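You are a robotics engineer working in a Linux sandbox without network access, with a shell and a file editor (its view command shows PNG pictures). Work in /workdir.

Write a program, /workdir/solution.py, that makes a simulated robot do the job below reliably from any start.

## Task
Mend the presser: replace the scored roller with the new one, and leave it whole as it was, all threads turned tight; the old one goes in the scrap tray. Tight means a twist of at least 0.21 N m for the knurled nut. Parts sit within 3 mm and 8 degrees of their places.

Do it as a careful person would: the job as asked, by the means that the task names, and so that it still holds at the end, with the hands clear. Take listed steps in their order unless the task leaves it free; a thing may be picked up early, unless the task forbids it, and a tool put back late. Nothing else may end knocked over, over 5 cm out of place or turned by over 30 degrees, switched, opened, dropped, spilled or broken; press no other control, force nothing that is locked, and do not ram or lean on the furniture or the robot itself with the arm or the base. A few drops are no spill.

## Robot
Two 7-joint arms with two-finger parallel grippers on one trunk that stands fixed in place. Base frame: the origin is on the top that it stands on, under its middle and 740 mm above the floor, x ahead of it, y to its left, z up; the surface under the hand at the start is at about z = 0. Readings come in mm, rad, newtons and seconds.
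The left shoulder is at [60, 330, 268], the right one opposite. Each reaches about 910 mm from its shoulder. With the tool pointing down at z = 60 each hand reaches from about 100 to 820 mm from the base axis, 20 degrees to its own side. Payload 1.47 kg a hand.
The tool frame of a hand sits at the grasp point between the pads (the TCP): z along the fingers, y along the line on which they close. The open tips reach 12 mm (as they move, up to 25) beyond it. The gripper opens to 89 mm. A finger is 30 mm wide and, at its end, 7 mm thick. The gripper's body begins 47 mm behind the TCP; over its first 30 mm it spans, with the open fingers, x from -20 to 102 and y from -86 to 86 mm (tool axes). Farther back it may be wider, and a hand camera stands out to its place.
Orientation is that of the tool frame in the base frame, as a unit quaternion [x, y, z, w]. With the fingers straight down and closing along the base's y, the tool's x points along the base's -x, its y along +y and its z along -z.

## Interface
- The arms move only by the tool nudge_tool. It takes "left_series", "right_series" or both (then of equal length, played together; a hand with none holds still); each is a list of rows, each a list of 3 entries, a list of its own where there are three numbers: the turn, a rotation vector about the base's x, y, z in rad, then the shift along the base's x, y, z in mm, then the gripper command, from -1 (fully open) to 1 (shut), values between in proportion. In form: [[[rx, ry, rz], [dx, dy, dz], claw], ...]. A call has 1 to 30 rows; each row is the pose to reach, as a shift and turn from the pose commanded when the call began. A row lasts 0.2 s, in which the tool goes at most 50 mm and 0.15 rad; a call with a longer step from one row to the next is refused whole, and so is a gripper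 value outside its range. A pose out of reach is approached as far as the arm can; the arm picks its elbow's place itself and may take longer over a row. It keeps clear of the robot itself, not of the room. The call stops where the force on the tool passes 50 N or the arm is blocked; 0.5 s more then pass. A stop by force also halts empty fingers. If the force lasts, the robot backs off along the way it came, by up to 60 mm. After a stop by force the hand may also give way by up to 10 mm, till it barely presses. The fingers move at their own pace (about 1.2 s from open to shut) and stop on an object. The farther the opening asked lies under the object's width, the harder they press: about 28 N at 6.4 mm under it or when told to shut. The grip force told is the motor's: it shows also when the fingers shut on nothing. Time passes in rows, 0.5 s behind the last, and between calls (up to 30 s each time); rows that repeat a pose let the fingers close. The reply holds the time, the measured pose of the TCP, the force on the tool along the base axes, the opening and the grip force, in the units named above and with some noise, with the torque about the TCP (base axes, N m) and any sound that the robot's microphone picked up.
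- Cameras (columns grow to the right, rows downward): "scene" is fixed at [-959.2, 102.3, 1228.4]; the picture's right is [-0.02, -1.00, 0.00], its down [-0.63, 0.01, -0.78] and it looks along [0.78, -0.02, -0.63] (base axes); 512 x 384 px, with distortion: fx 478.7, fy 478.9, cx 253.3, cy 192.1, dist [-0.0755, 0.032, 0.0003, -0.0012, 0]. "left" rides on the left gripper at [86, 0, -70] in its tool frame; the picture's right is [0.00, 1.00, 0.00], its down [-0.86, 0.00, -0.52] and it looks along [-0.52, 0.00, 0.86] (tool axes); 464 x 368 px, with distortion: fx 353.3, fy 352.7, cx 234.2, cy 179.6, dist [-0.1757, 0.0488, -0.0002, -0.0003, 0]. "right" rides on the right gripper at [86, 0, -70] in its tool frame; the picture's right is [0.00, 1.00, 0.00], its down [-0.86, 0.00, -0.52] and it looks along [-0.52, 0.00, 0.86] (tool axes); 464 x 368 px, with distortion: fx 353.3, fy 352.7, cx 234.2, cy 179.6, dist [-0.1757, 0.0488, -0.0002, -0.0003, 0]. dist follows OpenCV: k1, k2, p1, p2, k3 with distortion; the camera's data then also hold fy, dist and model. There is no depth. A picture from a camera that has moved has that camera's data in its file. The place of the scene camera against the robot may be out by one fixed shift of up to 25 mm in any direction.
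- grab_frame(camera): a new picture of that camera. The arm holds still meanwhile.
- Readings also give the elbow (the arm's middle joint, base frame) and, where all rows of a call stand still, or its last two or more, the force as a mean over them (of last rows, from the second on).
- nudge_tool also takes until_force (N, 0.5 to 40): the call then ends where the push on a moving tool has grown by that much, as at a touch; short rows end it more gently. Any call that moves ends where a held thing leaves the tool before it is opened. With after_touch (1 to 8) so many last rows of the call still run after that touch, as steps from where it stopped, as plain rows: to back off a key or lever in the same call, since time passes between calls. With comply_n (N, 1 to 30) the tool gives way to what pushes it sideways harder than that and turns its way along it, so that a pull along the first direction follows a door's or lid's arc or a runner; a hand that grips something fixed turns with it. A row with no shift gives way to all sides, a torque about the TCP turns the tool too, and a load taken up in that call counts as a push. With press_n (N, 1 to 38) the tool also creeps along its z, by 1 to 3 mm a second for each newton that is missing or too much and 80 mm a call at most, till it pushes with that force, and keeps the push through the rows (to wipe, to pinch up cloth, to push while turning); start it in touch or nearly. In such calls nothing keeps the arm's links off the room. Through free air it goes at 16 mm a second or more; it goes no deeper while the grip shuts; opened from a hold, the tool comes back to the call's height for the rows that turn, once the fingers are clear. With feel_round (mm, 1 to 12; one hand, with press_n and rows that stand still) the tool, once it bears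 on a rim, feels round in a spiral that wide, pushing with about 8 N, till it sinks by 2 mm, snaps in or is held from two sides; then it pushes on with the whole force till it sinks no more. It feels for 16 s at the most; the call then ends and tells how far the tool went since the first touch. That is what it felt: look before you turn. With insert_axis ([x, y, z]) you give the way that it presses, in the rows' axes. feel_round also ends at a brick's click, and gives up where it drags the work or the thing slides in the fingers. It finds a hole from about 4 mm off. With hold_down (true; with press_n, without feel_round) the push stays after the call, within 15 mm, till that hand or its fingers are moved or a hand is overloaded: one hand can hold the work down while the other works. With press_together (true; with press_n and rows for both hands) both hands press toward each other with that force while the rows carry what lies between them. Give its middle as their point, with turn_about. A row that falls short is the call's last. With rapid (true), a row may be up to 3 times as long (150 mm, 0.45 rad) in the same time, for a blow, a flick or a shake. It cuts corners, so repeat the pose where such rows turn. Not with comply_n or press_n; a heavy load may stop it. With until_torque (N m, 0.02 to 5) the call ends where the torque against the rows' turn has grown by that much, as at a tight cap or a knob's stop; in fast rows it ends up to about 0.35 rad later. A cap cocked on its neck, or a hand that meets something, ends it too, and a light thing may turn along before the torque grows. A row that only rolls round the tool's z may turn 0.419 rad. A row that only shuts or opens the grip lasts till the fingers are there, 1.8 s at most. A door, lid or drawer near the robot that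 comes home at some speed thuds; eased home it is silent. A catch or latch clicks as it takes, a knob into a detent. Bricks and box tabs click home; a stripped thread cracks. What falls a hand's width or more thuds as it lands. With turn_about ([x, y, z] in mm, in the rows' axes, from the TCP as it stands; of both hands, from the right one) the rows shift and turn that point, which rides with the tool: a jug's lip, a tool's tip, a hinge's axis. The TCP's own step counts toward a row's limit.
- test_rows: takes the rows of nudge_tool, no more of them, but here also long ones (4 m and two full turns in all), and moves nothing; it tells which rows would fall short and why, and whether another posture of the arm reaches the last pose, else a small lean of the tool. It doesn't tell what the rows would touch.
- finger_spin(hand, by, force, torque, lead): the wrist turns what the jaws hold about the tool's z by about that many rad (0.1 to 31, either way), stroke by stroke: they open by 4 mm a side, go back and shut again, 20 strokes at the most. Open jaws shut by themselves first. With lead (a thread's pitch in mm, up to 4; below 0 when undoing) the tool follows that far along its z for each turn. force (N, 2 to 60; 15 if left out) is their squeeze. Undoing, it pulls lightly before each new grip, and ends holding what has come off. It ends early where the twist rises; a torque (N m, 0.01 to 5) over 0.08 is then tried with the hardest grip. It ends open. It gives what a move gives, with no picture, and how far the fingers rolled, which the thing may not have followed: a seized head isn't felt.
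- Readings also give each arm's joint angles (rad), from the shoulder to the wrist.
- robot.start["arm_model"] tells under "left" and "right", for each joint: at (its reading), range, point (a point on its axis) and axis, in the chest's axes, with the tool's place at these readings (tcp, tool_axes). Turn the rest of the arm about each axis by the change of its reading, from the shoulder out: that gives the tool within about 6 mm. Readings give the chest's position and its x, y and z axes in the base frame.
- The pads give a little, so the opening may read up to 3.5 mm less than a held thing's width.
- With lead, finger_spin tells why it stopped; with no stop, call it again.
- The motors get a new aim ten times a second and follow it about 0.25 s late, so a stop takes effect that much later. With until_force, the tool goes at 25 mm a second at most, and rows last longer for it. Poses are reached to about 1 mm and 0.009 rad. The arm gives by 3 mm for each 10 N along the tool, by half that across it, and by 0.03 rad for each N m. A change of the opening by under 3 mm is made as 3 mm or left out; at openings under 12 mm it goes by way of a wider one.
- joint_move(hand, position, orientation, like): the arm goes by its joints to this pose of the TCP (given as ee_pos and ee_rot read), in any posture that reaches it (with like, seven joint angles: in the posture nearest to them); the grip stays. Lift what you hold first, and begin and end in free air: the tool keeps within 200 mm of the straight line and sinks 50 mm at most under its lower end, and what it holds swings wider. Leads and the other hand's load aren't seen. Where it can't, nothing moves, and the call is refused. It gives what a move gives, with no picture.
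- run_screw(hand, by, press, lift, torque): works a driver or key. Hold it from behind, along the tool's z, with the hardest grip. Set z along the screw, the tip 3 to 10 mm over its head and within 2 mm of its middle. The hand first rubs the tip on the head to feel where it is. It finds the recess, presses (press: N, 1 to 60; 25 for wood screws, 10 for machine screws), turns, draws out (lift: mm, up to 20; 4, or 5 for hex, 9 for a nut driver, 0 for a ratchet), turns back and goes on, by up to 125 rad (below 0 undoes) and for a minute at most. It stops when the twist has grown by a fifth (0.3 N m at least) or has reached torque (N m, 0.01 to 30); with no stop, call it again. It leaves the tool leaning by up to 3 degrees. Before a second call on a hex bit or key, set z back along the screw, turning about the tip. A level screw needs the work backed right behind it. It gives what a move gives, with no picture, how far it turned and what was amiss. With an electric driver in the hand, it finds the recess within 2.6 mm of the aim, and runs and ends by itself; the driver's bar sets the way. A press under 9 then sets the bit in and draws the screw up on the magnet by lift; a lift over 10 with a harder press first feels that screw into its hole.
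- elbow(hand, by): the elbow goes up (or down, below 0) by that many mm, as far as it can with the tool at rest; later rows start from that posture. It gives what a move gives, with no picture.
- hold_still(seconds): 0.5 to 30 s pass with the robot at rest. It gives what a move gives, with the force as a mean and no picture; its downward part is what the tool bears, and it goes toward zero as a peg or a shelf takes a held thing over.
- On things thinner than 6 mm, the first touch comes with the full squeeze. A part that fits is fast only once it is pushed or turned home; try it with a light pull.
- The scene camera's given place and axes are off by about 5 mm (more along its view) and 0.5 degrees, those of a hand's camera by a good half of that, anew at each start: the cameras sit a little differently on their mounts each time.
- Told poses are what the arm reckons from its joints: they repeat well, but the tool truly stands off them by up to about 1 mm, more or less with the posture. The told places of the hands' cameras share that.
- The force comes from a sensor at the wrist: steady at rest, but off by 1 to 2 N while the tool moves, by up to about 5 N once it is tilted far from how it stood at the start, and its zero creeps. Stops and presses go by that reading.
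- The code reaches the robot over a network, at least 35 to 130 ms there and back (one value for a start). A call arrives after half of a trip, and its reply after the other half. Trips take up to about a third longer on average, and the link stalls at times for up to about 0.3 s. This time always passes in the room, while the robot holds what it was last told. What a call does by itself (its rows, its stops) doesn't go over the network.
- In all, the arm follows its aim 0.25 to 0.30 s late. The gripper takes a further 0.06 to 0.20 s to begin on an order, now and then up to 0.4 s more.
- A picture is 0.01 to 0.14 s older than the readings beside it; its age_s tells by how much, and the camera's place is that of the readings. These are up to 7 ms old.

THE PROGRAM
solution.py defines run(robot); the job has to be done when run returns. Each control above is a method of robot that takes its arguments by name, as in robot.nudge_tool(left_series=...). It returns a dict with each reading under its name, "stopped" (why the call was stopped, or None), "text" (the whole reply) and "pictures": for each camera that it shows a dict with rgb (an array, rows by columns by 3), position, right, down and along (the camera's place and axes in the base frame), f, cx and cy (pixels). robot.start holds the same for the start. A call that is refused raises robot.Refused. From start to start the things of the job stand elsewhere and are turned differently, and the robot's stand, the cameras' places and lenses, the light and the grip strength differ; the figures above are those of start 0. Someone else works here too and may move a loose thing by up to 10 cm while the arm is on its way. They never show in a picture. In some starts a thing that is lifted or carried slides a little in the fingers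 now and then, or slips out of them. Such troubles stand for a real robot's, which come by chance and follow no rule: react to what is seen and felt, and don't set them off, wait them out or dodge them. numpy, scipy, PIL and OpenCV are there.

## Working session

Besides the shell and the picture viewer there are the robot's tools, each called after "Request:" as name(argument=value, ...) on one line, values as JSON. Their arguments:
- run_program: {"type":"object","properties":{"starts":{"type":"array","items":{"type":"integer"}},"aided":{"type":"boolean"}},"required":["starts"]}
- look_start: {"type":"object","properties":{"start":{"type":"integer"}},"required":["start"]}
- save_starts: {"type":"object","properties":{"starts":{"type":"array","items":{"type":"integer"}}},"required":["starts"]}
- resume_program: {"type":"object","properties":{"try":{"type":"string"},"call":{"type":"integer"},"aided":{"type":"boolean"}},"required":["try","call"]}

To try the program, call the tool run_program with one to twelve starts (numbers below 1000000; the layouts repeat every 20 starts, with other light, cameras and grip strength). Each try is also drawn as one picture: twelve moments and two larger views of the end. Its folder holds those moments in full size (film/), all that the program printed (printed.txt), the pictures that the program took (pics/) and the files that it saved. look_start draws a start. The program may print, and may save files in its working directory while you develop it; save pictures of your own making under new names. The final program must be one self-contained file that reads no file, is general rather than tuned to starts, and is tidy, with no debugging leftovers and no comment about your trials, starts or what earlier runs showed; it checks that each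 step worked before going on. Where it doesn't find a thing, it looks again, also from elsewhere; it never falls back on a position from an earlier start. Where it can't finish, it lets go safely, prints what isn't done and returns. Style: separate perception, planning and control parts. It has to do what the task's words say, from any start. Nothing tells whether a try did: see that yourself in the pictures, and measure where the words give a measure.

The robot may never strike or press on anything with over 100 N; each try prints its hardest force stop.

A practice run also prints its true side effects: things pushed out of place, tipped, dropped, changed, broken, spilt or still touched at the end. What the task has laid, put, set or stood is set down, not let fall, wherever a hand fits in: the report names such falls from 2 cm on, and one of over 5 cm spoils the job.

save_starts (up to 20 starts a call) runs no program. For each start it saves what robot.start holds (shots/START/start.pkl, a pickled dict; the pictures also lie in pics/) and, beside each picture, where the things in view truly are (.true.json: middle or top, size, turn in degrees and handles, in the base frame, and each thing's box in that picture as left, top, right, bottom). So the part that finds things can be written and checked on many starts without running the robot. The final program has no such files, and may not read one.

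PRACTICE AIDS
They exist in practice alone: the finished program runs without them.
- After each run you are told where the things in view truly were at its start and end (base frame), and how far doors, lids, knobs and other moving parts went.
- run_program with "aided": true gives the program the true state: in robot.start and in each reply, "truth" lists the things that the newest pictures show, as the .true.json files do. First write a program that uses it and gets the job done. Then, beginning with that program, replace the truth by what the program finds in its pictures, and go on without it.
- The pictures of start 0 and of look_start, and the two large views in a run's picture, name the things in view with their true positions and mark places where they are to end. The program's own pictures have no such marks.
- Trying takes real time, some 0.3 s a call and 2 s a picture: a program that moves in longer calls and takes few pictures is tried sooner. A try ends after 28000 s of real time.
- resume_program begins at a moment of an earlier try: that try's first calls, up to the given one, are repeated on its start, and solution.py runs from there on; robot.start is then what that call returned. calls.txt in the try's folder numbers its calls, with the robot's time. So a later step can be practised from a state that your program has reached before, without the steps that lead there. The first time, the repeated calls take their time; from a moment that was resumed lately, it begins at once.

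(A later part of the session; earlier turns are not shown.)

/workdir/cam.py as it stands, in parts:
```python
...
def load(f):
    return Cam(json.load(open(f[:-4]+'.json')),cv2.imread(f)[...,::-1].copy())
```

View /workdir/pics/m.png

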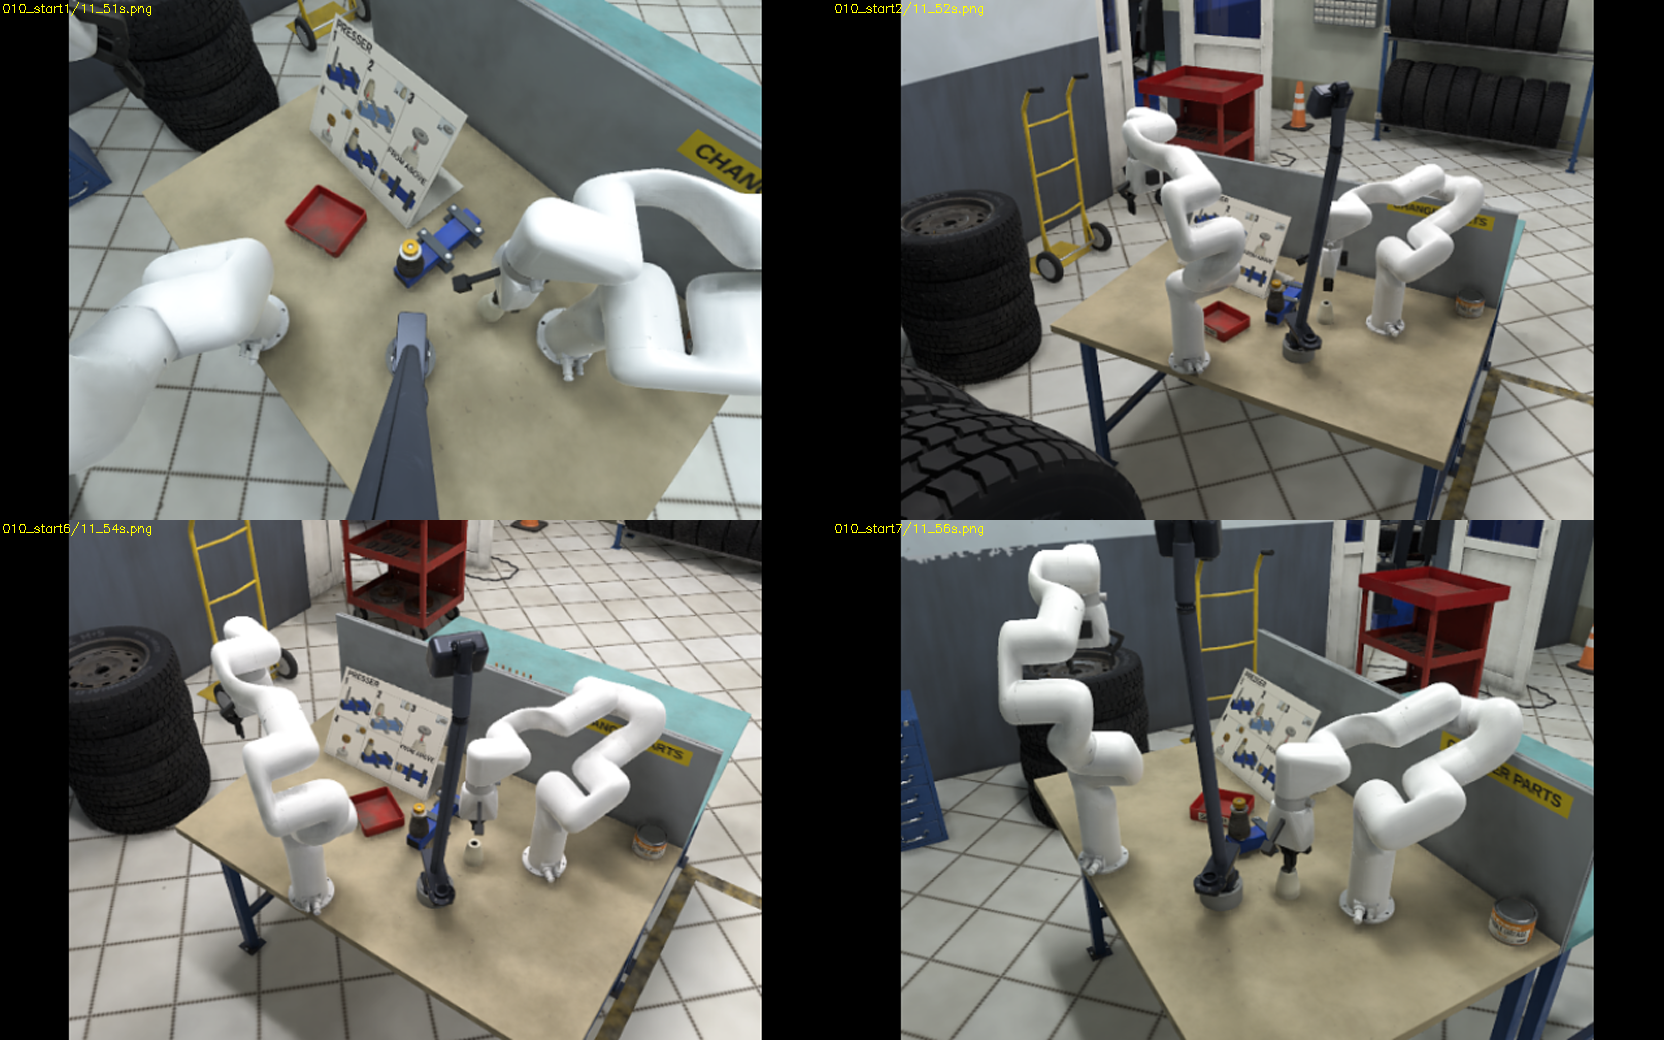

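```bash
cd /workdir; python3 -c "
import pickle, numpy as np
np.set_printoptions(precision=2,suppress=True)
for s in (0,1,2,3,5,7,8):
    print(s)
    for d in pickle.load(open(f'runs/010_start{s}/shots.pkl','rb')):
        if d['tag'] in ('held',) and s>0: continue
        if d['side']=='right' or s==0: print('  ',d['side'][0],d['tag'][:6],np.round(d['pos']),np.array(d['q']))
" | head -120
```

```text
0
   l survey [340. 400. 420.] [-0.31 -1.05  0.03  2.45  0.05  1.2  -0.04]
   l survey [250. 150. 420.] [ 0.27 -1.18  0.18  2.46  0.36  1.35 -0.37]
   r survey [ 190. -110.  420.] [ 0.3  -1.25  0.24  2.45  0.53  1.46 -0.54]
   r survey [330.  20. 420.] [ 0.06 -0.66  0.59  2.15  0.56  1.06 -0.42]
   r nut [259.  81. 300.] [-0.1  -0.19  1.13  1.91  0.18  1.32 -0.15]
   r nut [259.  82. 215.] [-0.16 -0.09  1.25  2.11  0.1   1.06 -0.08]
   r nut [259.  81. 215.] [-0.48 -0.46  1.44  2.09  0.5   1.17  1.72]
   r nut [259.  81. 215.] [ 0.08 -0.06  1.02  2.12  0.06  1.06 -2.15]
   r nut [259.  81. 214.] [-0.12 -0.08  1.22  2.11  0.09  1.06 -0.07]
   r nut [259.  81. 180.] [-0.12  0.04  1.25  2.17 -0.04  0.96  0.03]
   r roller [ 238. -132.  235.] [ 0.28 -0.83  0.44  2.63  0.33  1.3  -1.38]
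   r roller [ 238. -132.  129.] [ 0.3  -0.68  0.57  2.85  0.43  0.94 -1.38]
   r roller [ 239. -132.   38.] [ 0.25 -0.3   0.71  2.95  0.45  0.47 -1.35]
   r held [ 239. -132.   38.] [ 0.25 -0.3   0.71  2.95  0.44  0.47 -1.35]
   r held [ 239. -132.   80.] [ 0.28 -0.51  0.65  2.92  0.48  0.7  -1.39]
   r held [ 239. -132.  235.] [ 0.28 -0.82  0.44  2.62  0.33  1.31 -1.38]
   r held [259.  82. 235.] [-0.18 -0.15  1.25  2.07  0.16  1.12 -0.13]
   r held [259.  81. 235.] [-0.18 -0.16  1.25  2.07  0.16  1.13 -0.13]
   r held [ 239. -132.  235.] [ 0.29 -0.82  0.44  2.63  0.33  1.3  -1.38]
   r held [ 239. -132.   38.] [ 0.23 -0.3   0.73  2.94  0.46  0.47 -1.36]
   r after [ 238. -133.  235.] [ 0.28 -0.83  0.44  2.63  0.33  1.31 -1.38]
   l nut [258.  81. 215.] [ 0.35 -0.58  0.49  2.55  0.29  1.13 -0.26]
   l nut [260.  81. 215.] [ 0.77 -0.52  0.11  2.56  0.07  1.09 -2.16]
   l nut [259.  81. 215.] [-0.13 -0.82  0.85  2.52  0.61  1.29  1.55]
   l nut [260.  81. 215.] [ 0.34 -0.58  0.49  2.55  0.29  1.13 -0.27]
   l tray [364. 221. 300.] [ 0.04 -0.56  0.24  2.33  0.12  1.36 -0.13]
1
   r survey [ 189. -110.  421.] [ 0.29 -1.25  0.24  2.44  0.53  1.46 -0.54]
   r survey [330.  20. 420.] [ 0.05 -0.67  0.6   2.15  0.57  1.07 -0.42]
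   r nut [188.  10. 300.] [ 0.18 -0.62  0.79  2.2   0.43  1.42 -0.41]
   r nut [188.   9. 215.] [ 0.17 -0.6   0.91  2.4   0.5   1.18 -0.43]
   r nut [188.  10. 215.] [-0.21 -1.    1.09  2.35  0.85  1.47  1.38]
   r nut [188.  10. 215.] [ 0.6  -0.41  0.55  2.42  0.24  1.08 -2.31]
   r nut [188.  10. 215.] [ 0.17 -0.59  0.91  2.4   0.5   1.18 -0.42]
   r nut [188.  10. 180.] [ 0.15 -0.56  0.99  2.46  0.52  1.07 -0.42]
   r roller [ 116. -168.  235.] [ 0.64 -1.3   0.36  2.81  0.36  1.61 -1.  ]
   r roller [ 116. -169.  130.] [ 0.76 -1.31  0.56  3.09  0.55  1.36 -0.98]
   r roller [ 118. -171.  110.] [ 1.48 -1.2  -0.36  3.16 -0.36  1.19 -0.27]
2
   r survey [ 189. -110.  420.] [ 0.3  -1.25  0.24  2.44  0.53  1.47 -0.55]
   r survey [330.  20. 419.] [ 0.05 -0.67  0.6   2.15  0.57  1.06 -0.43]
   r nut [187.  10. 300.] [ 0.17 -0.63  0.8   2.2   0.43  1.42 -0.41]
   r nut [188.  10. 214.] [ 0.16 -0.59  0.92  2.4   0.5   1.18 -0.43]
   r nut [188.  10. 215.] [-0.2  -0.99  1.09  2.35  0.84  1.46  1.38]
   r nut [188.  10. 215.] [ 0.6  -0.41  0.56  2.42  0.24  1.09 -2.31]
   r nut [188.  10. 215.] [ 0.16 -0.59  0.92  2.4   0.5   1.18 -0.42]
   r nut [188.  10. 179.] [ 0.15 -0.55  0.98  2.47  0.52  1.07 -0.42]
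   r roller [ 147. -151.  235.] [ 0.41 -1.21  0.47  2.76  0.44  1.55 -0.54]
   r roller [ 147. -152.  130.] [ 0.5  -1.17  0.68  3.02  0.65  1.27 -0.53]
   r roller [ 149. -156.  127.] [ 1.6  -1.1  -0.56  3.04 -0.54  1.2   0.43]
3
   r survey [ 190. -110.  420.] [ 0.29 -1.25  0.24  2.45  0.53  1.46 -0.55]
   r survey [330.  20. 420.] [ 0.05 -0.67  0.6   2.15  0.58  1.07 -0.43]
   r nut [187.   9. 300.] [ 0.17 -0.63  0.8   2.2   0.44  1.43 -0.41]
   r nut [188.  10. 215.] [ 0.16 -0.6   0.92  2.4   0.5   1.19 -0.43]
   r nut [188.  10. 215.] [-0.2  -1.    1.09  2.35  0.85  1.47  1.38]
   r nut [188.  10. 215.] [ 0.6  -0.41  0.56  2.42  0.24  1.08 -2.31]
   r nut [188.  10. 215.] [ 0.16 -0.59  0.92  2.4   0.5   1.18 -0.43]
   r nut [188.  10. 180.] [ 0.15 -0.55  0.98  2.46  0.52  1.07 -0.42]
   r roller [  40. -100.  235.] [ 1.3  -0.93  0.28  2.71  0.22  1.35 -2.86]
   r roller [  39. -101.  130.] [ 1.41 -0.8   0.29  2.96  0.25  0.98 -2.81]
   r roller [  39. -100.   38.] [ 1.42 -0.41  0.35  3.07  0.3   0.47 -2.81]
   r after [  39. -101.  235.] [ 1.39 -0.93  0.21  2.72  0.17  1.34 -2.8 ]
5
   r survey [ 189. -110.  419.] [ 0.3  -1.25  0.24  2.45  0.53  1.46 -0.55]
   r survey [330.  20. 420.] [ 0.06 -0.67  0.59  2.15  0.57  1.06 -0.43]
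   r nut [188.   9. 300.] [ 0.18 -0.63  0.79  2.2   0.44  1.42 -0.41]
   r nut [188.   9. 215.] [ 0.16 -0.6   0.92  2.4   0.5   1.18 -0.43]
   r nut [188.  10. 214.] [-0.21 -1.    1.09  2.35  0.84  1.46  1.37]
   r nut [188.  10. 215.] [ 0.59 -0.41  0.56  2.42  0.24  1.09 -2.31]
   r nut [188.  10. 215.] [ 0.18 -0.58  0.91  2.4   0.49  1.18 -0.42]
   r nut [188.   9. 180.] [ 0.15 -0.55  0.98  2.46  0.52  1.07 -0.42]
   r roller [205. 115. 235.] [-0.3  -0.15  1.5   2.03  0.17  1.13 -0.13]
   r roller [206. 115. 130.] [-0.73 -0.33  1.93  2.17  0.4   0.89 -0.29]
   r roller [205. 115.  38.] [-0.95 -0.54  2.2   2.21  0.68  0.71 -0.48]
   r after [204. 114. 234.] [-0.29 -0.2   1.47  2.03  0.21  1.14 -0.17]
7
   r survey [ 190. -110.  420.] [ 0.29 -1.25  0.24  2.45  0.53  1.46 -0.55]
   r survey [330.  20. 420.] [ 0.05 -0.67  0.6   2.15  0.58  1.07 -0.43]
   r nut [188.  10. 300.] [ 0.17 -0.63  0.8   2.2   0.44  1.43 -0.41]
   r nut [188.  10. 214.] [ 0.16 -0.6   0.92  2.4   0.51  1.18 -0.43]
   r nut [188.  10. 214.] [-0.2  -0.99  1.09  2.35  0.84  1.46  1.38]
   r nut [188.  10. 214.] [ 0.6  -0.41  0.55  2.42  0.24  1.09 -2.31]
   r nut [188.  10. 215.] [ 0.16 -0.6   0.92  2.4   0.5   1.19 -0.42]
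   r nut [188.  10. 180.] [ 0.15 -0.55  0.98  2.46  0.52  1.07 -0.42]
   r roller [  58. -144.  235.] [ 1.01 -1.21  0.38  2.78  0.35  1.54 -1.67]
   r roller [  58. -144.  130.] [ 1.1  -1.19  0.55  3.06  0.53  1.26 -1.66]
   r roller [  60. -145.  129.] [ 1.91 -1.13 -0.41  3.08 -0.39  1.19 -0.92]
8
   r survey [ 189. -110.  420.] [ 0.3  -1.25  0.24  2.45  0.53  1.46 -0.54]
   r survey [330.  20. 420.] [ 0.06 -0.67  0.59  2.15  0.57  1.06 -0.42]
   r nut [188.  10. 299.] [ 0.16 -0.63  0.81  2.2   0.44  1.43 -0.42]
   r nut [188.  10. 215.] [ 0.17 -0.59  0.91  2.4   0.49  1.18 -0.42]
   r nut [188.  10. 214.] [-0.2  -1.    1.09  2.35  0.85  1.46  1.38]
   r nut [188.  10. 215.] [ 0.59 -0.41  0.57  2.42  0.25  1.09 -2.31]
   r nut [188.  10. 215.] [ 0.16 -0.59  0.92  2.4   0.5   1.19 -0.43]
   r nut [188.  10. 180.] [ 0.15 -0.55  0.98  2.46  0.52  1.07 -0.42]
   r roller [ 93. -67. 235.] [ 0.24 -1.24  0.81  2.57  0.76  1.65  0.77]
   r roller [ 94. -67. 130.] [ 0.29 -1.25  1.09  2.77  1.01  1.44  0.74]
   r roller [ 93. -66.  38.] [ 0.47 -0.49  1.19  2.91  0.86  0.62  0.98]
   r after [ 93. -66. 235.] [ 0.61 -0.96  0.64  2.61  0.52  1.41  1.04]
```

```bash
cd /workdir && ls && cat src/tmp_core.py && cat kin.py && cat cam.py && cat solution.py | tail -120
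```

```text
cam.py
kin.py
lib0.py
lib1.py
mont.py
pics
runs
shots
solution.py
src
start0
t1.py
import numpy as np, cv2
from scipy.optimize import least_squares
from scipy.spatial.transform import Rotation
def wrap(a): return (a+np.pi)%(2*np.pi)-np.pi
def unit(a): return np.array([np.cos(a),np.sin(a)])
def tool_axes(heading,lean=0.):
    c,s=unit(heading)
    return np.array([[c,s,0],[s,-c,0],[0,0,-1.]])@Rotation.from_rotvec([0,lean,0]).as_matrix()
class Kin:
    def __init__(s,st,side):
        m=st['arm_model'][side]; ch=np.array(st['chest position'])
        s.at=np.array(m['at']); s.pt=np.array(m['point'])+ch; s.ax=np.array(m['axis'])
        s.tcp=np.array(m['tcp'])+ch; s.R=np.array(m['tool_axes']).T; s.sg=s.ax[0,2]
    def fk(s,q):
        R=np.eye(3); t=np.zeros(3)
        for a,p,d in zip(s.ax,s.pt,np.array(q)-s.at):
            Rj=Rotation.from_rotvec(a*d).as_matrix(); t=t+R@(p-Rj@p); R=R@Rj
        return R@s.tcp+t,R@s.R
    def ik(s,p,R,az,rel):
        def f(x):
            a,B=s.fk(np.insert(x,2,0))
            return np.r_[(a-p)/300,Rotation.from_matrix(B@R.T).as_rotvec()]
        return np.insert(least_squares(f,[s.sg*az,-0.3,2.0,0,1.3,-s.sg*rel]).x,2,0)
def short(o,side):
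    t=' | '.join(l for l in o['text'].split('\n') if not l.startswith(('right' if side=='left' else 'left','chest')) and not any(k in l for k in ('elbow','ee_rot','allow')))
    return t.replace(side+'_','')
def tr(o,name):
    for t in o.get('truth',[]):
        if t['name']==name: return t
def cl(w): return 1-2*w/88.8
class Arm:
    def __init__(s,robot,side):
        st=robot.start
        s.r=robot; s.side=side; s.base=np.array([60,330 if side=='left' else -330.]); s.claw=-1 if st[side+'_grip_force']<5 else 1
        s.K=Kin(st,side); s.sync(st)
    def sync(s,o):
        s.o=o; s.p=np.array(o[s.side+'_ee_pos'],float); s.R=Rotation.from_quat(o[s.side+'_ee_rot']).as_matrix()
    @property
    def h(s): return np.arctan2(s.R[0,1],-s.R[1,1])
    @property
    def lean(s): return np.arcsin(s.R[2,0])
    @property
    def at(s): return np.array(s.o[s.side+'_ee_pos'])
    @property
    def w(s): return s.o[s.side+'_grip_width']
    def az(s,p): return np.arctan2(p[1]-s.base[1],p[0]-s.base[0])
    def play(s,poses,**kw):
        for k in range(0,len(poses),20):
            ch=poses[k:k+20]
            rows=[[Rotation.from_matrix(R@s.R.T).as_rotvec().tolist(),(p-s.p).tolist(),float(s.claw)] for p,R in ch]
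            o=s.o=s.r.nudge_tool(**{s.side+'_series':rows},**kw)
            if o['stopped'] or 'out of reach' in o['text']:
                s.sync(o); print('  !!',short(o,s.side))
                if not kw: raise RuntimeError('stop')
                return o
            s.p,s.R=ch[-1]
            if 'press_n' in kw: s.sync(o)
        return o
    def line(s,p,step=35,**kw):
        p=np.array(p,float); n=int(max(1,np.ceil(np.linalg.norm(p-s.p)/step)))
        return s.play([(s.p+(p-s.p)*t,s.R) for t in np.arange(1,n+1)/n],**kw)
    def arc(s,p,rel=0,lean=0,step=35):
        p=np.array(p,float)
        a=np.array([np.hypot(*(s.p[:2]-s.base)),s.az(s.p),s.p[2],wrap(s.h-s.az(s.p)),s.lean]); b=np.array([np.hypot(*(p[:2]-s.base)),s.az(p),p[2],rel,lean]); d=b-a
        n=int(max(1,np.ceil(np.linalg.norm([d[0],d[1]*max(a[0],b[0]),d[2]])/step),np.ceil(np.hypot(d[1]+d[3],d[4])/.13)))
        P=[a+d*t for t in np.arange(1,n+1)/n]
        return s.play([(np.r_[s.base+r*unit(z),y],tool_axes(z+e,l)) for r,z,y,e,l in P])
    def grip(s,c):
        s.claw=c; return s.play([(s.p,s.R)])
    def touch(s,dz,f=4,step=2):
        return s.line(s.p-[0,0,dz],step=step,until_force=f)
    def pic(s,tag):
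        o=s.r.grab_frame(camera=s.side)
        import pickle
        d=dict(o['pictures'][s.side]); d.update(tag=tag,side=s.side,truth=o.get('truth'),pos=s.at,rot=s.o[s.side+'_ee_rot'],w=s.w,q=s.o[s.side+'_joint angles'])
        SHOTS.append(d); pickle.dump(SHOTS,open('shots.pkl','wb'))
        return o
    def jm(s,p,rel=0,lean=0):
        p=np.array(p,float); R=tool_axes(s.az(p)+rel,lean); q=s.K.ik(p,R,s.az(p),rel)
        s.o=s.r.joint_move(hand=s.side,position=p.tolist(),orientation=Rotation.from_matrix(R).as_quat().tolist(),like=q.tolist()); s.p=p; s.R=R
        if s.o['stopped']: print('jm',short(s.o,s.side))
SHOTS=[]
def hand_points(w):
    P=[]
    def box(x0,x1,y0,y1,z):
        for x in np.linspace(x0,x1,int((x1-x0)/12)+2):
            for y in np.linspace(y0,y1,int((y1-y0)/12)+2): P.append((x,y,z)); P.append((x,-y,z))
    box(-15,15,w/2,w/2+12,24); box(-15,15,w/2,w/2+30,-12); box(-20,20,0,w/2+42,-30); box(-20,102,0,45,-47); box(-42,115,0,50,-77)
    return np.array(P)
def clearance(obst,p,h,w):
    P=hand_points(w)@tool_axes(h).T+p; best=1e9
    for c,half,yaw,rad,top in obst:
        d=P[:,:2]-c; u=unit(yaw); l=np.abs(np.c_[d@u,d@[-u[1],u[0]]])-half
        flat=np.linalg.norm(np.maximum(l,0),axis=1)+np.minimum(l.max(1),0)-rad
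        best=min(best,np.maximum(flat,P[:,2]-top).min())
    return best
import numpy as np
from scipy.spatial.transform import Rotation as Rot
from scipy.optimize import least_squares
def tool_down(heading):
    """tool x (camera side) points along heading (rad)"""
    c,s=np.cos(heading),np.sin(heading)
    return np.array([[c,s,0],[s,-c,0],[0,0,-1.]])
class Kin:
    def __init__(s,st,side):
        m=st['arm_model'][side]; ch=np.array(st['chest position'])
        s.at=np.array(m['at']); s.rng=np.array(m['range']); s.pt=np.array(m['point'])+ch; s.ax=np.array(m['axis']); s.ax/=np.linalg.norm(s.ax,axis=1)[:,None]
        s.tcp=np.array(m['tcp'])+ch; s.R=np.array(m['tool_axes']).T; s.sg=s.ax[0,2]
    def fk(s,q,pts=False):
        R=np.eye(3); t=np.zeros(3); P=[]
        for a,p,d in zip(s.ax,s.pt,np.array(q)-s.at):
            P.append(R@p+t)
            Rj=Rot.from_rotvec(a*d).as_matrix(); t=t+R@(p-Rj@p); R=R@Rj
        return (R@s.tcp+t,R@s.R,np.array(P)) if pts else (R@s.tcp+t,R@s.R)
    def ik(s,p,R):
        d=np.array(p[:2])-s.pt[0,:2]; az=np.arctan2(d[1],d[0]); h=np.arctan2(R[1,0],R[0,0])
        j7=-s.sg*((h-az+np.pi)%(2*np.pi)-np.pi)
        def f(x):
            q=np.insert(x,2,0); a,B=s.fk(q)
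            return np.r_[(a-p)/300,Rot.from_matrix(B@R.T).as_rotvec()]
        r=least_squares(f,[s.sg*az,-0.3,2.0,0,1.3,j7])
        return np.insert(r.x,2,0),np.abs(r.fun).max()
import numpy as np, cv2, json
class Cam:
    def __init__(s,d,rgb=None):
        s.p=np.array(d['position'],float); s.R=np.array([d['right'],d['down'],d['along']],float)
        s.K=np.array([[d['f'],0,d['cx']],[0,d['fy'],d['cy']],[0,0,1.]]); s.d=np.array(d['dist'],float); s.rgb=d.get('rgb') if rgb is None else rgb
    def proj(s,P):
        c=(np.asarray(P,float)-s.p)@s.R.T; x=c[...,0]/c[...,2]; y=c[...,1]/c[...,2]; r=x*x+y*y
        k=1+s.d[0]*r+s.d[1]*r*r
        u=x*k+2*s.d[2]*x*y+s.d[3]*(r+2*x*x); v=y*k+s.d[2]*(r+2*y*y)+2*s.d[3]*x*y
        return np.stack([u*s.K[0,0]+s.K[0,2],v*s.K[1,1]+s.K[1,2]],-1)
    def hit(s,uv,z):
        n=cv2.undistortPoints(np.array(uv,float).reshape(-1,1,2),s.K,s.d).reshape(-1,2)
        d=np.c_[n,np.ones(len(n))]@s.R; return s.p+d*((z-s.p[2])/d[:,2:])
    def top(s,c,z,half,res):
        g=np.arange(-half,half+res/2,res); X,Y=np.meshgrid(c[0]+g,c[1]-g)
        uv=s.proj(np.stack([X,Y,np.full_like(X,z)],-1)).astype(np.float32)
        return cv2.remap(s.rgb,uv[...,0],uv[...,1],cv2.INTER_CUBIC)
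def load(f):
    return Cam(json.load(open(f[:-4]+'.json')),cv2.imread(f)[...,::-1].copy())
    def ik(s,p,R,az,rel):
        def f(x):
            a,B=s.fk(np.insert(x,2,0))
            return np.r_[(a-p)/300,Rotation.from_matrix(B@R.T).as_rotvec()]
        return np.insert(least_squares(f,[s.sg*az,-0.3,2.0,0,1.3,-s.sg*rel]).x,2,0)
def short(o,side):
    t=' | '.join(l for l in o['text'].split('\n') if not l.startswith(('right' if side=='left' else 'left','chest')) and not any(k in l for k in ('elbow','ee_rot','allow')))
    return t.replace(side+'_','')
def tr(o,name):
    for t in o.get('truth',[]):
        if t['name']==name: return t
def cl(w): return 1-2*w/88.8
class Arm:
    def __init__(s,robot,side):
        st=robot.start
        s.r=robot; s.side=side; s.base=np.array([60,330 if side=='left' else -330.]); s.claw=-1 if st[side+'_grip_force']<5 else 1
        s.K=Kin(st,side); s.sync(st)
    def sync(s,o):
        s.o=o; s.p=np.array(o[s.side+'_ee_pos'],float); s.R=Rotation.from_quat(o[s.side+'_ee_rot']).as_matrix()
    @property
    def h(s): return np.arctan2(s.R[0,1],-s.R[1,1])
    @property
    def lean(s): return np.arcsin(s.R[2,0])
    @property
    def at(s): return np.array(s.o[s.side+'_ee_pos'])
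    @property
    def w(s): return s.o[s.side+'_grip_width']
    def az(s,p): return np.arctan2(p[1]-s.base[1],p[0]-s.base[0])
    def play(s,poses,**kw):
        for k in range(0,len(poses),20):
            ch=poses[k:k+20]
            rows=[[Rotation.from_matrix(R@s.R.T).as_rotvec().tolist(),(p-s.p).tolist(),float(s.claw)] for p,R in ch]
            o=s.o=s.r.nudge_tool(**{s.side+'_series':rows},**kw)
            if o['stopped'] or 'out of reach' in o['text']:
                s.sync(o); print('  !!',short(o,s.side))
                if not kw: raise RuntimeError('stop')
                return o
            s.p,s.R=ch[-1]
            if 'press_n' in kw: s.sync(o)
        return o
    def line(s,p,step=35,**kw):
        p=np.array(p,float); n=int(max(1,np.ceil(np.linalg.norm(p-s.p)/step)))
        return s.play([(s.p+(p-s.p)*t,s.R) for t in np.arange(1,n+1)/n],**kw)
    def arc(s,p,rel=0,lean=0,step=35):
        p=np.array(p,float)
        a=np.array([np.hypot(*(s.p[:2]-s.base)),s.az(s.p),s.p[2],wrap(s.h-s.az(s.p)),s.lean]); b=np.array([np.hypot(*(p[:2]-s.base)),s.az(p),p[2],rel,lean]); d=b-a
        n=int(max(1,np.ceil(np.linalg.norm([d[0],d[1]*max(a[0],b[0]),d[2]])/step),np.ceil(np.hypot(d[1]+d[3],d[4])/.13)))
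        P=[a+d*t for t in np.arange(1,n+1)/n]
        return s.play([(np.r_[s.base+r*unit(z),y],tool_axes(z+e,l)) for r,z,y,e,l in P])
    def grip(s,c):
        s.claw=c; return s.play([(s.p,s.R)])
    def touch(s,dz,f=4,step=2):
        return s.line(s.p-[0,0,dz],step=step,until_force=f)
    def pic(s,tag):
        o=s.r.grab_frame(camera=s.side)
        import pickle
        d=dict(o['pictures'][s.side]); d.update(tag=tag,side=s.side,truth=o.get('truth'),pos=s.at,rot=s.o[s.side+'_ee_rot'],w=s.w,q=s.o[s.side+'_joint angles'])
        SHOTS.append(d); pickle.dump(SHOTS,open('shots.pkl','wb'))
        return o
    def jm(s,p,rel=0,lean=0):
        p=np.array(p,float); R=tool_axes(s.az(p)+rel,lean); q=s.K.ik(p,R,s.az(p),rel)
        s.o=s.r.joint_move(hand=s.side,position=p.tolist(),orientation=Rotation.from_matrix(R).as_quat().tolist(),like=q.tolist()); s.p=p; s.R=R
        if s.o['stopped']: print('jm',short(s.o,s.side))
SHOTS=[]
def hand_points(w):
    P=[]
    def box(x0,x1,y0,y1,z):
        for x in np.linspace(x0,x1,int((x1-x0)/12)+2):
            for y in np.linspace(y0,y1,int((y1-y0)/12)+2): P.append((x,y,z)); P.append((x,-y,z))
    box(-15,15,w/2,w/2+12,24); box(-15,15,w/2,w/2+30,-12); box(-20,20,0,w/2+42,-30); box(-20,102,0,45,-47); box(-42,115,0,50,-77)
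    return np.array(P)
def clearance(obst,p,h,w):
    P=hand_points(w)@tool_axes(h).T+p; best=1e9
    for c,half,yaw,rad,top in obst:
        d=P[:,:2]-c; u=unit(yaw); l=np.abs(np.c_[d@u,d@[-u[1],u[0]]])-half
        flat=np.linalg.norm(np.maximum(l,0),axis=1)+np.minimum(l.max(1),0)-rad
        best=min(best,np.maximum(flat,P[:,2]-top).min())
    return best
def run(robot):
    st=robot.start
    L=Arm(robot,'left'); R=Arm(robot,'right')
    idle={L:[235,400,450],R:[235,-400,450]}
    for A in (L,R):
        A.line([A.p[0],A.p[1],450]); A.jm(idle[A])
    for A,views in ((L,[(340,400),(250,150)]),(R,[(190,-110),(330,20)])):
        for v in views:
            A.arc([*v,420],0,0.54); o=A.pic('survey')
        if A is L: A.arc(idle[A])
    nut=tr(o,'knurled nut'); ax=np.array(nut['centre'][:2]); beam=np.radians(nut['yaw']+90)
    for z,rel in ((300,0),(215,0),(215,-2.1),(215,2.1),(215,0),(180,0)):
        R.arc([*ax,z],rel); o=R.pic('nut')
    R.line([*ax,235])
    ro=np.array(tr(o,'roller')['centre'][:2]); print('roller',ro,tr(st,'roller'))
    obst=[(ax,(0,0),0,30,153),(ax+100*unit(beam),(135,50),beam,0,70),(np.zeros(2),(0,0),0,47,50),(np.array([-15,0]),(90,30),0,0,110),(R.base,(0,0),0,65,400),(L.base,(0,0),0,65,400)]
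    for k in range(4):
        rels=np.radians(np.arange(-150,151,10))
        c=[clearance(obst,np.r_[ro,38],R.az(ro)+r,89) for r in rels]
        i=np.argmin([-min(x,25)+5*abs(r) for x,r in zip(c,rels)]); rel=rels[i]; print('rel',rel,'clear',c[i])
        R.arc([*ro,235],rel); o=R.pic('roller')
        r2=np.array(tr(o,'roller')['centre'][:2])
        if np.linalg.norm(r2-ro)<2:
            R.line([*ro,130]); o=R.pic('roller'); r2=np.array(tr(o,'roller')['centre'][:2])
            if np.linalg.norm(r2-ro)<2:
                R.line([*ro,38],step=5,until_force=6); o=R.pic('roller_low'); r2=np.array(tr(o,'roller')['centre'][:2])
                if np.linalg.norm(r2-ro)<2: break
        print('MOVED',ro,r2,'tcp',R.at,R.o['clock']); ro=r2; R.line([*R.p[:2],235])
    def rep(tag):
        o=R.pic(tag); t=tr(o,'roller'); print(tag,R.o['clock'],'w',R.w,R.o['right_grip_force'],'rel',np.round((np.array(t['centre'])-R.at)@R.R,1),'tilt',t['tilt'],t['centre'])
    R.grip(1); rep('held')
    R.line([*ro,80],step=15); rep('held')
    R.line([*ro,235],step=25); rep('held')
    R.arc([*ax,235],0); rep('held')
    R.o=robot.hold_still(seconds=5); rep('held')
    R.arc([*ro,235],rel); rep('held')
    R.line([*ro,70],step=25); R.touch(40,step=4); rep('held')
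    R.grip(-1); R.line([*ro,235]); rep('after'); R.arc(idle[R])
    for z,rel in ((215,0),(215,-2.1),(215,2.1),(215,0)):
        L.arc([*ax,z],rel); o=L.pic('nut')
    L.line([*ax,235]); t=tr(o,'scrap tray')['centre']
    L.arc([t[0],t[1],300]); o=L.pic('tray'); print('tray',t,tr(o,'scrap tray')['centre'])
```

```bash
cd /workdir && ls runs && cat runs/010_start1/printed.txt | head -40; cat runs/010_start1/calls.txt | head -60; python -c "
import pickle
st=pickle.load(open('shots/0/start.pkl','rb'))
import pprint
pprint.pprint(st['arm_model']); print(st['text']); print(st.keys())
"; cat shots/1/pics/000_scene.true.json
```

```text
002_start0
003_start0
004_start0
005_start0
006_start0
007_start0
008_start0
009_start0
010_start0
010_start1
010_start2
010_start3
010_start4
010_start5
010_start6
010_start7
010_start8
010_start9
roller [ 116. -169.] {'name': 'roller', 'centre': [116.0, -169.0, 35.0], 'size': [58.0, 58.0, 70.0], 'yaw': -19.0, 'tilt': 0, 'foot_top_z': [0.0, 70.0]}
rel 0.5235987755982988 clear 29.522455951489814
  !! clock: 48.0 | ee_pos: [117.7, -170.8, 109.8] | wrist_force: [-0.3, 0.7, 0.2] | ft_torque: [-0.09, -0.05, -0.01] | grip_width: 88.8 | grip_force: 0.0 | joint angles: [1.475, -1.204, -0.36, 3.163, -0.36, 1.189, -0.267] | the right forearm leant on something, up to 38 N | head pan, tilt: [0.04, 1.171] | hardest press of base, trunk or arm so far: 37 N | stops so far: 1 | stopped in row 6 (right hand): the arm was blocked (forearm on something outside); the commanded pose is now the measured one
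held 50.1 w 0.0 22.9 rel [ 2.3 -0.8 75.2] tilt 0 [116.0, -169.0, 35.0]
  !! clock: 51.1 | ee_pos: [120.4, -174.0, 108.4] | wrist_force: [0.0, 0.2, -0.1] | ft_torque: [-0.02, 0.01, 0.0] | grip_width: 0.0 | grip_force: 22.6 | joint angles: [1.48, -1.194, -0.382, 3.159, -0.386, 1.197, -0.248] | the right forearm leant on something, up to 56 N | head pan, tilt: [0.04, 1.171] | hardest press of base, trunk or arm so far: 55 N | stops so far: 2 | stopped in row 2 (right hand): the arm was blocked (forearm on something outside); the commanded pose is now the measured one
Traceback (most recent call last):
  File "solution.py", line 128, in run
    R.line([*ro,80],step=15); rep('held')
    ~~~~~~^^^^^^^^^^^^^^^^^^
  File "solution.py", line 61, in line
    return s.play([(s.p+(p-s.p)*t,s.R) for t in np.arange(1,n+1)/n],**kw)
           ~~~~~~^^^^^^^^^^^^^^^^^^^^^^^^^^^^^^^^^^^^^^^^^^^^^^^^^^^^^^^^
  File "solution.py", line 54, in play
    if not kw: raise RuntimeError('stop')
               ^^^^^^^^^^^^^^^^^^^^^^^^^^
RuntimeError: stop
1 1.2 s nudge_tool
2 4.8 s joint_move
3 5.7 s nudge_tool
4 9.2 s joint_move
5 10.9 s nudge_tool
6 10.9 s grab_frame
7 13.4 s nudge_tool
8 13.4 s grab_frame
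9 16.1 s nudge_tool
10 19.1 s nudge_tool
11 19.2 s grab_frame
12 21.0 s nudge_tool
13 21.1 s grab_frame
14 22.9 s nudge_tool
15 23.0 s grab_frame
16 24.2 s nudge_tool
17 24.3 s grab_frame
18 28.3 s nudge_tool
19 28.4 s grab_frame
20 33.0 s nudge_tool
21 36.2 s nudge_tool
22 36.3 s grab_frame
23 40.4 s nudge_tool
24 40.5 s grab_frame
25 41.3 s nudge_tool
26 41.4 s grab_frame
27 42.4 s nudge_tool
28 44.2 s nudge_tool
29 44.3 s grab_frame
30 45.6 s nudge_tool
31 45.6 s grab_frame
32 48.0 s nudge_tool
33 48.1 s grab_frame
34 50.1 s nudge_tool
35 50.2 s grab_frame
36 51.1 s nudge_tool
{'left': {'at': [1.16955,
                 -0.673,
                 -0.68923,
                 2.01708,
                 -0.40963,
                 1.66644,
                 -2.5864],
          'axis': [[0.0, 0.0, -1.0],
                   [0.9206, 0.3906, 0.0],
                   [0.2435, -0.5738, -0.782],
                   [0.5162, 0.7592, -0.3964],
                   [-0.8458, 0.5248, -0.0964],
                   [0.5272, 0.8497, 0.0001],
                   [-0.0008, 0.0004, 1.0]],
          'point': [[60.0, 330.0, 0.0],
                    [60.0, 330.0, 0.0],
                    [-11.3, 498.1, 229.1],
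                    [31.8, 482.0, 254.4],
                    [331.9, 332.1, 358.2],
                    [331.9, 332.1, 358.2],
                    [396.6, 292.0, 261.2]],
          'range': [[-3.05433, 3.05433],
                    [-2.02458, 2.05949],
                    [-3.05433, 3.05433],
                    [-0.05236, 3.15905],
                    [-3.05433, 3.05433],
                    [-1.65806, 3.10669],
                    [-3.05433, 3.05433]],
          'slides': [False, False, False, False, False, False, False],
          'tcp': [396.7, 291.9, 111.4],
          'tool_axes': [[-1.0, 0.0002, -0.0008],
                        [0.0002, 1.0, -0.0004],
                        [0.0008, -0.0004, -1.0]]},
 'right': {'at': [0.68696,
                  -0.18343,
                  -0.03403,
                  1.62246,
                  -0.00541,
                  1.70135,
                  -2.48832],
           'axis': [[0.0, 0.0, 1.0],
                    [-0.6342, 0.7731, 0.0],
                    [-0.1411, -0.1157, 0.9832],
                    [-0.6081, 0.7939, 0.0062],
                    [0.7875, 0.6022, 0.1313],
                    [-0.6075, 0.7943, 0.0008],
                    [0.0005, 0.0013, -1.0]],
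           'point': [[60.0, -330.0, 0.0],
                     [60.0, -330.0, 0.0],
                     [18.7, -363.9, 288.1],
                     [59.7, -332.6, 297.7],
                     [321.6, -132.9, 419.5],
                     [321.6, -132.9, 419.5],
                     [382.0, -86.6, 322.6]],
           'range': [[-3.05433, 3.05433],
                     [-2.02458, 2.05949],
                     [-3.05433, 3.05433],
                     [-0.05236, 3.15905],
                     [-3.05433, 3.05433],
                     [-1.65806, 3.10669],
                     [-3.05433, 3.05433]],
           'slides': [False, False, False, False, False, False, False],
           'tcp': [382.1, -86.4, 172.8],
           'tool_axes': [[-1.0, 0.0003, -0.0005],
                         [0.0003, 1.0, 0.0013],
                         [0.0005, 0.0013, -1.0]]}}
clock: 0.0
left_ee_pos: [396.8, 292.0, 379.3]
left_ee_rot: [0.0, 1.0, 0.0, 0.0]
left_wrist_force: [0.0, 0.0, 0.0]
left_ft_torque: [0.01, 0.0, 0.0]
left_grip_width: 88.8
left_grip_force: 0.1
left_joint angles: [1.169, -0.674, -0.689, 2.018, -0.41, 1.667, -2.587]
left_elbow: [32.1, 481.8, 521.9]
right_ee_pos: [382.1, -86.5, 440.8]
right_ee_rot: [0.0, 1.0, 0.001, 0.0]
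right_wrist_force: [0.1, 0.0, 0.0]
right_ft_torque: [0.0, 0.01, 0.0]
right_grip_width: 88.8
right_grip_force: 0.0
right_joint angles: [0.688, -0.183, -0.033, 1.623, -0.005, 1.702, -2.489]
right_elbow: [60.1, -333.0, 565.9]
chest position: [-0.1, 0.1, 267.9]
chest axes: [[1.0, 0.0, 0.0], [0.0, 1.0, 0.0], [0.0, 0.0, 1.0]]
dict_keys(['stopped', 'text', 'clock', 'left_ee_pos', 'left_ee_rot', 'left_wrist_force', 'left_ft_torque', 'left_grip_width', 'left_grip_force', 'left_joint angles', 'left_elbow', 'right_ee_pos', 'right_ee_rot', 'right_wrist_force', 'right_ft_torque', 'right_grip_width', 'right_grip_force', 'right_joint angles', 'right_elbow', 'chest position', 'chest axes', 'pictures', 'arm_model'])
{"time_s": 0.0, "things": [{"name": "roller", "centre": [116.0, -169.0, 35.0], "size": [58.0, 58.0, 70.0], "yaw": -19.0, "tilt": 0, "foot_top_z": [0.0, 70.0], "box": [301, 215, 322, 237]}, {"name": "retaining washer", "centre": [188.0, 10.0, 131.0], "size": [44.0, 44.0, 8.0], "yaw": -135.0, "tilt": 0, "foot_top_z": [127.0, 135.0], "box": [244, 180, 261, 194]}, {"name": "knurled nut", "centre": [188.0, 10.0, 144.0], "size": [32.0, 30.0, 18.0], "yaw": -135.0, "tilt": 0, "foot_top_z": [135.0, 153.0], "box": [246, 177, 258, 190]}, {"name": "scored roller", "centre": [188.0, 10.0, 91.0], "size": [58.0, 58.0, 70.0], "yaw": -135.0, "tilt": 0, "foot_top_z": [56.0, 126.0], "box": [242, 188, 263, 205]}, {"name": "scrap", "top": [309.0, 215.0, 4.0], "size": [144.0, 124.0], "yaw": -119.0}, {"name": "leaflet", "centre": [521.0, 99.0, 133.0], "size": [420.0, 193.0, 265.0], "yaw": -136.0, "tilt": 0, "foot_top_z": [0.0, 265.0], "box": [177, 9, 295, 169]}, {"name": "scrap tray", "centre": [309.0, 215.0, 20.0], "size": [150.0, 130.0, 40.0], "yaw": -119.0, "tilt": 0, "foot_top_z": [0.0, 40.0],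 "box": [160, 136, 221, 190]}]}
```

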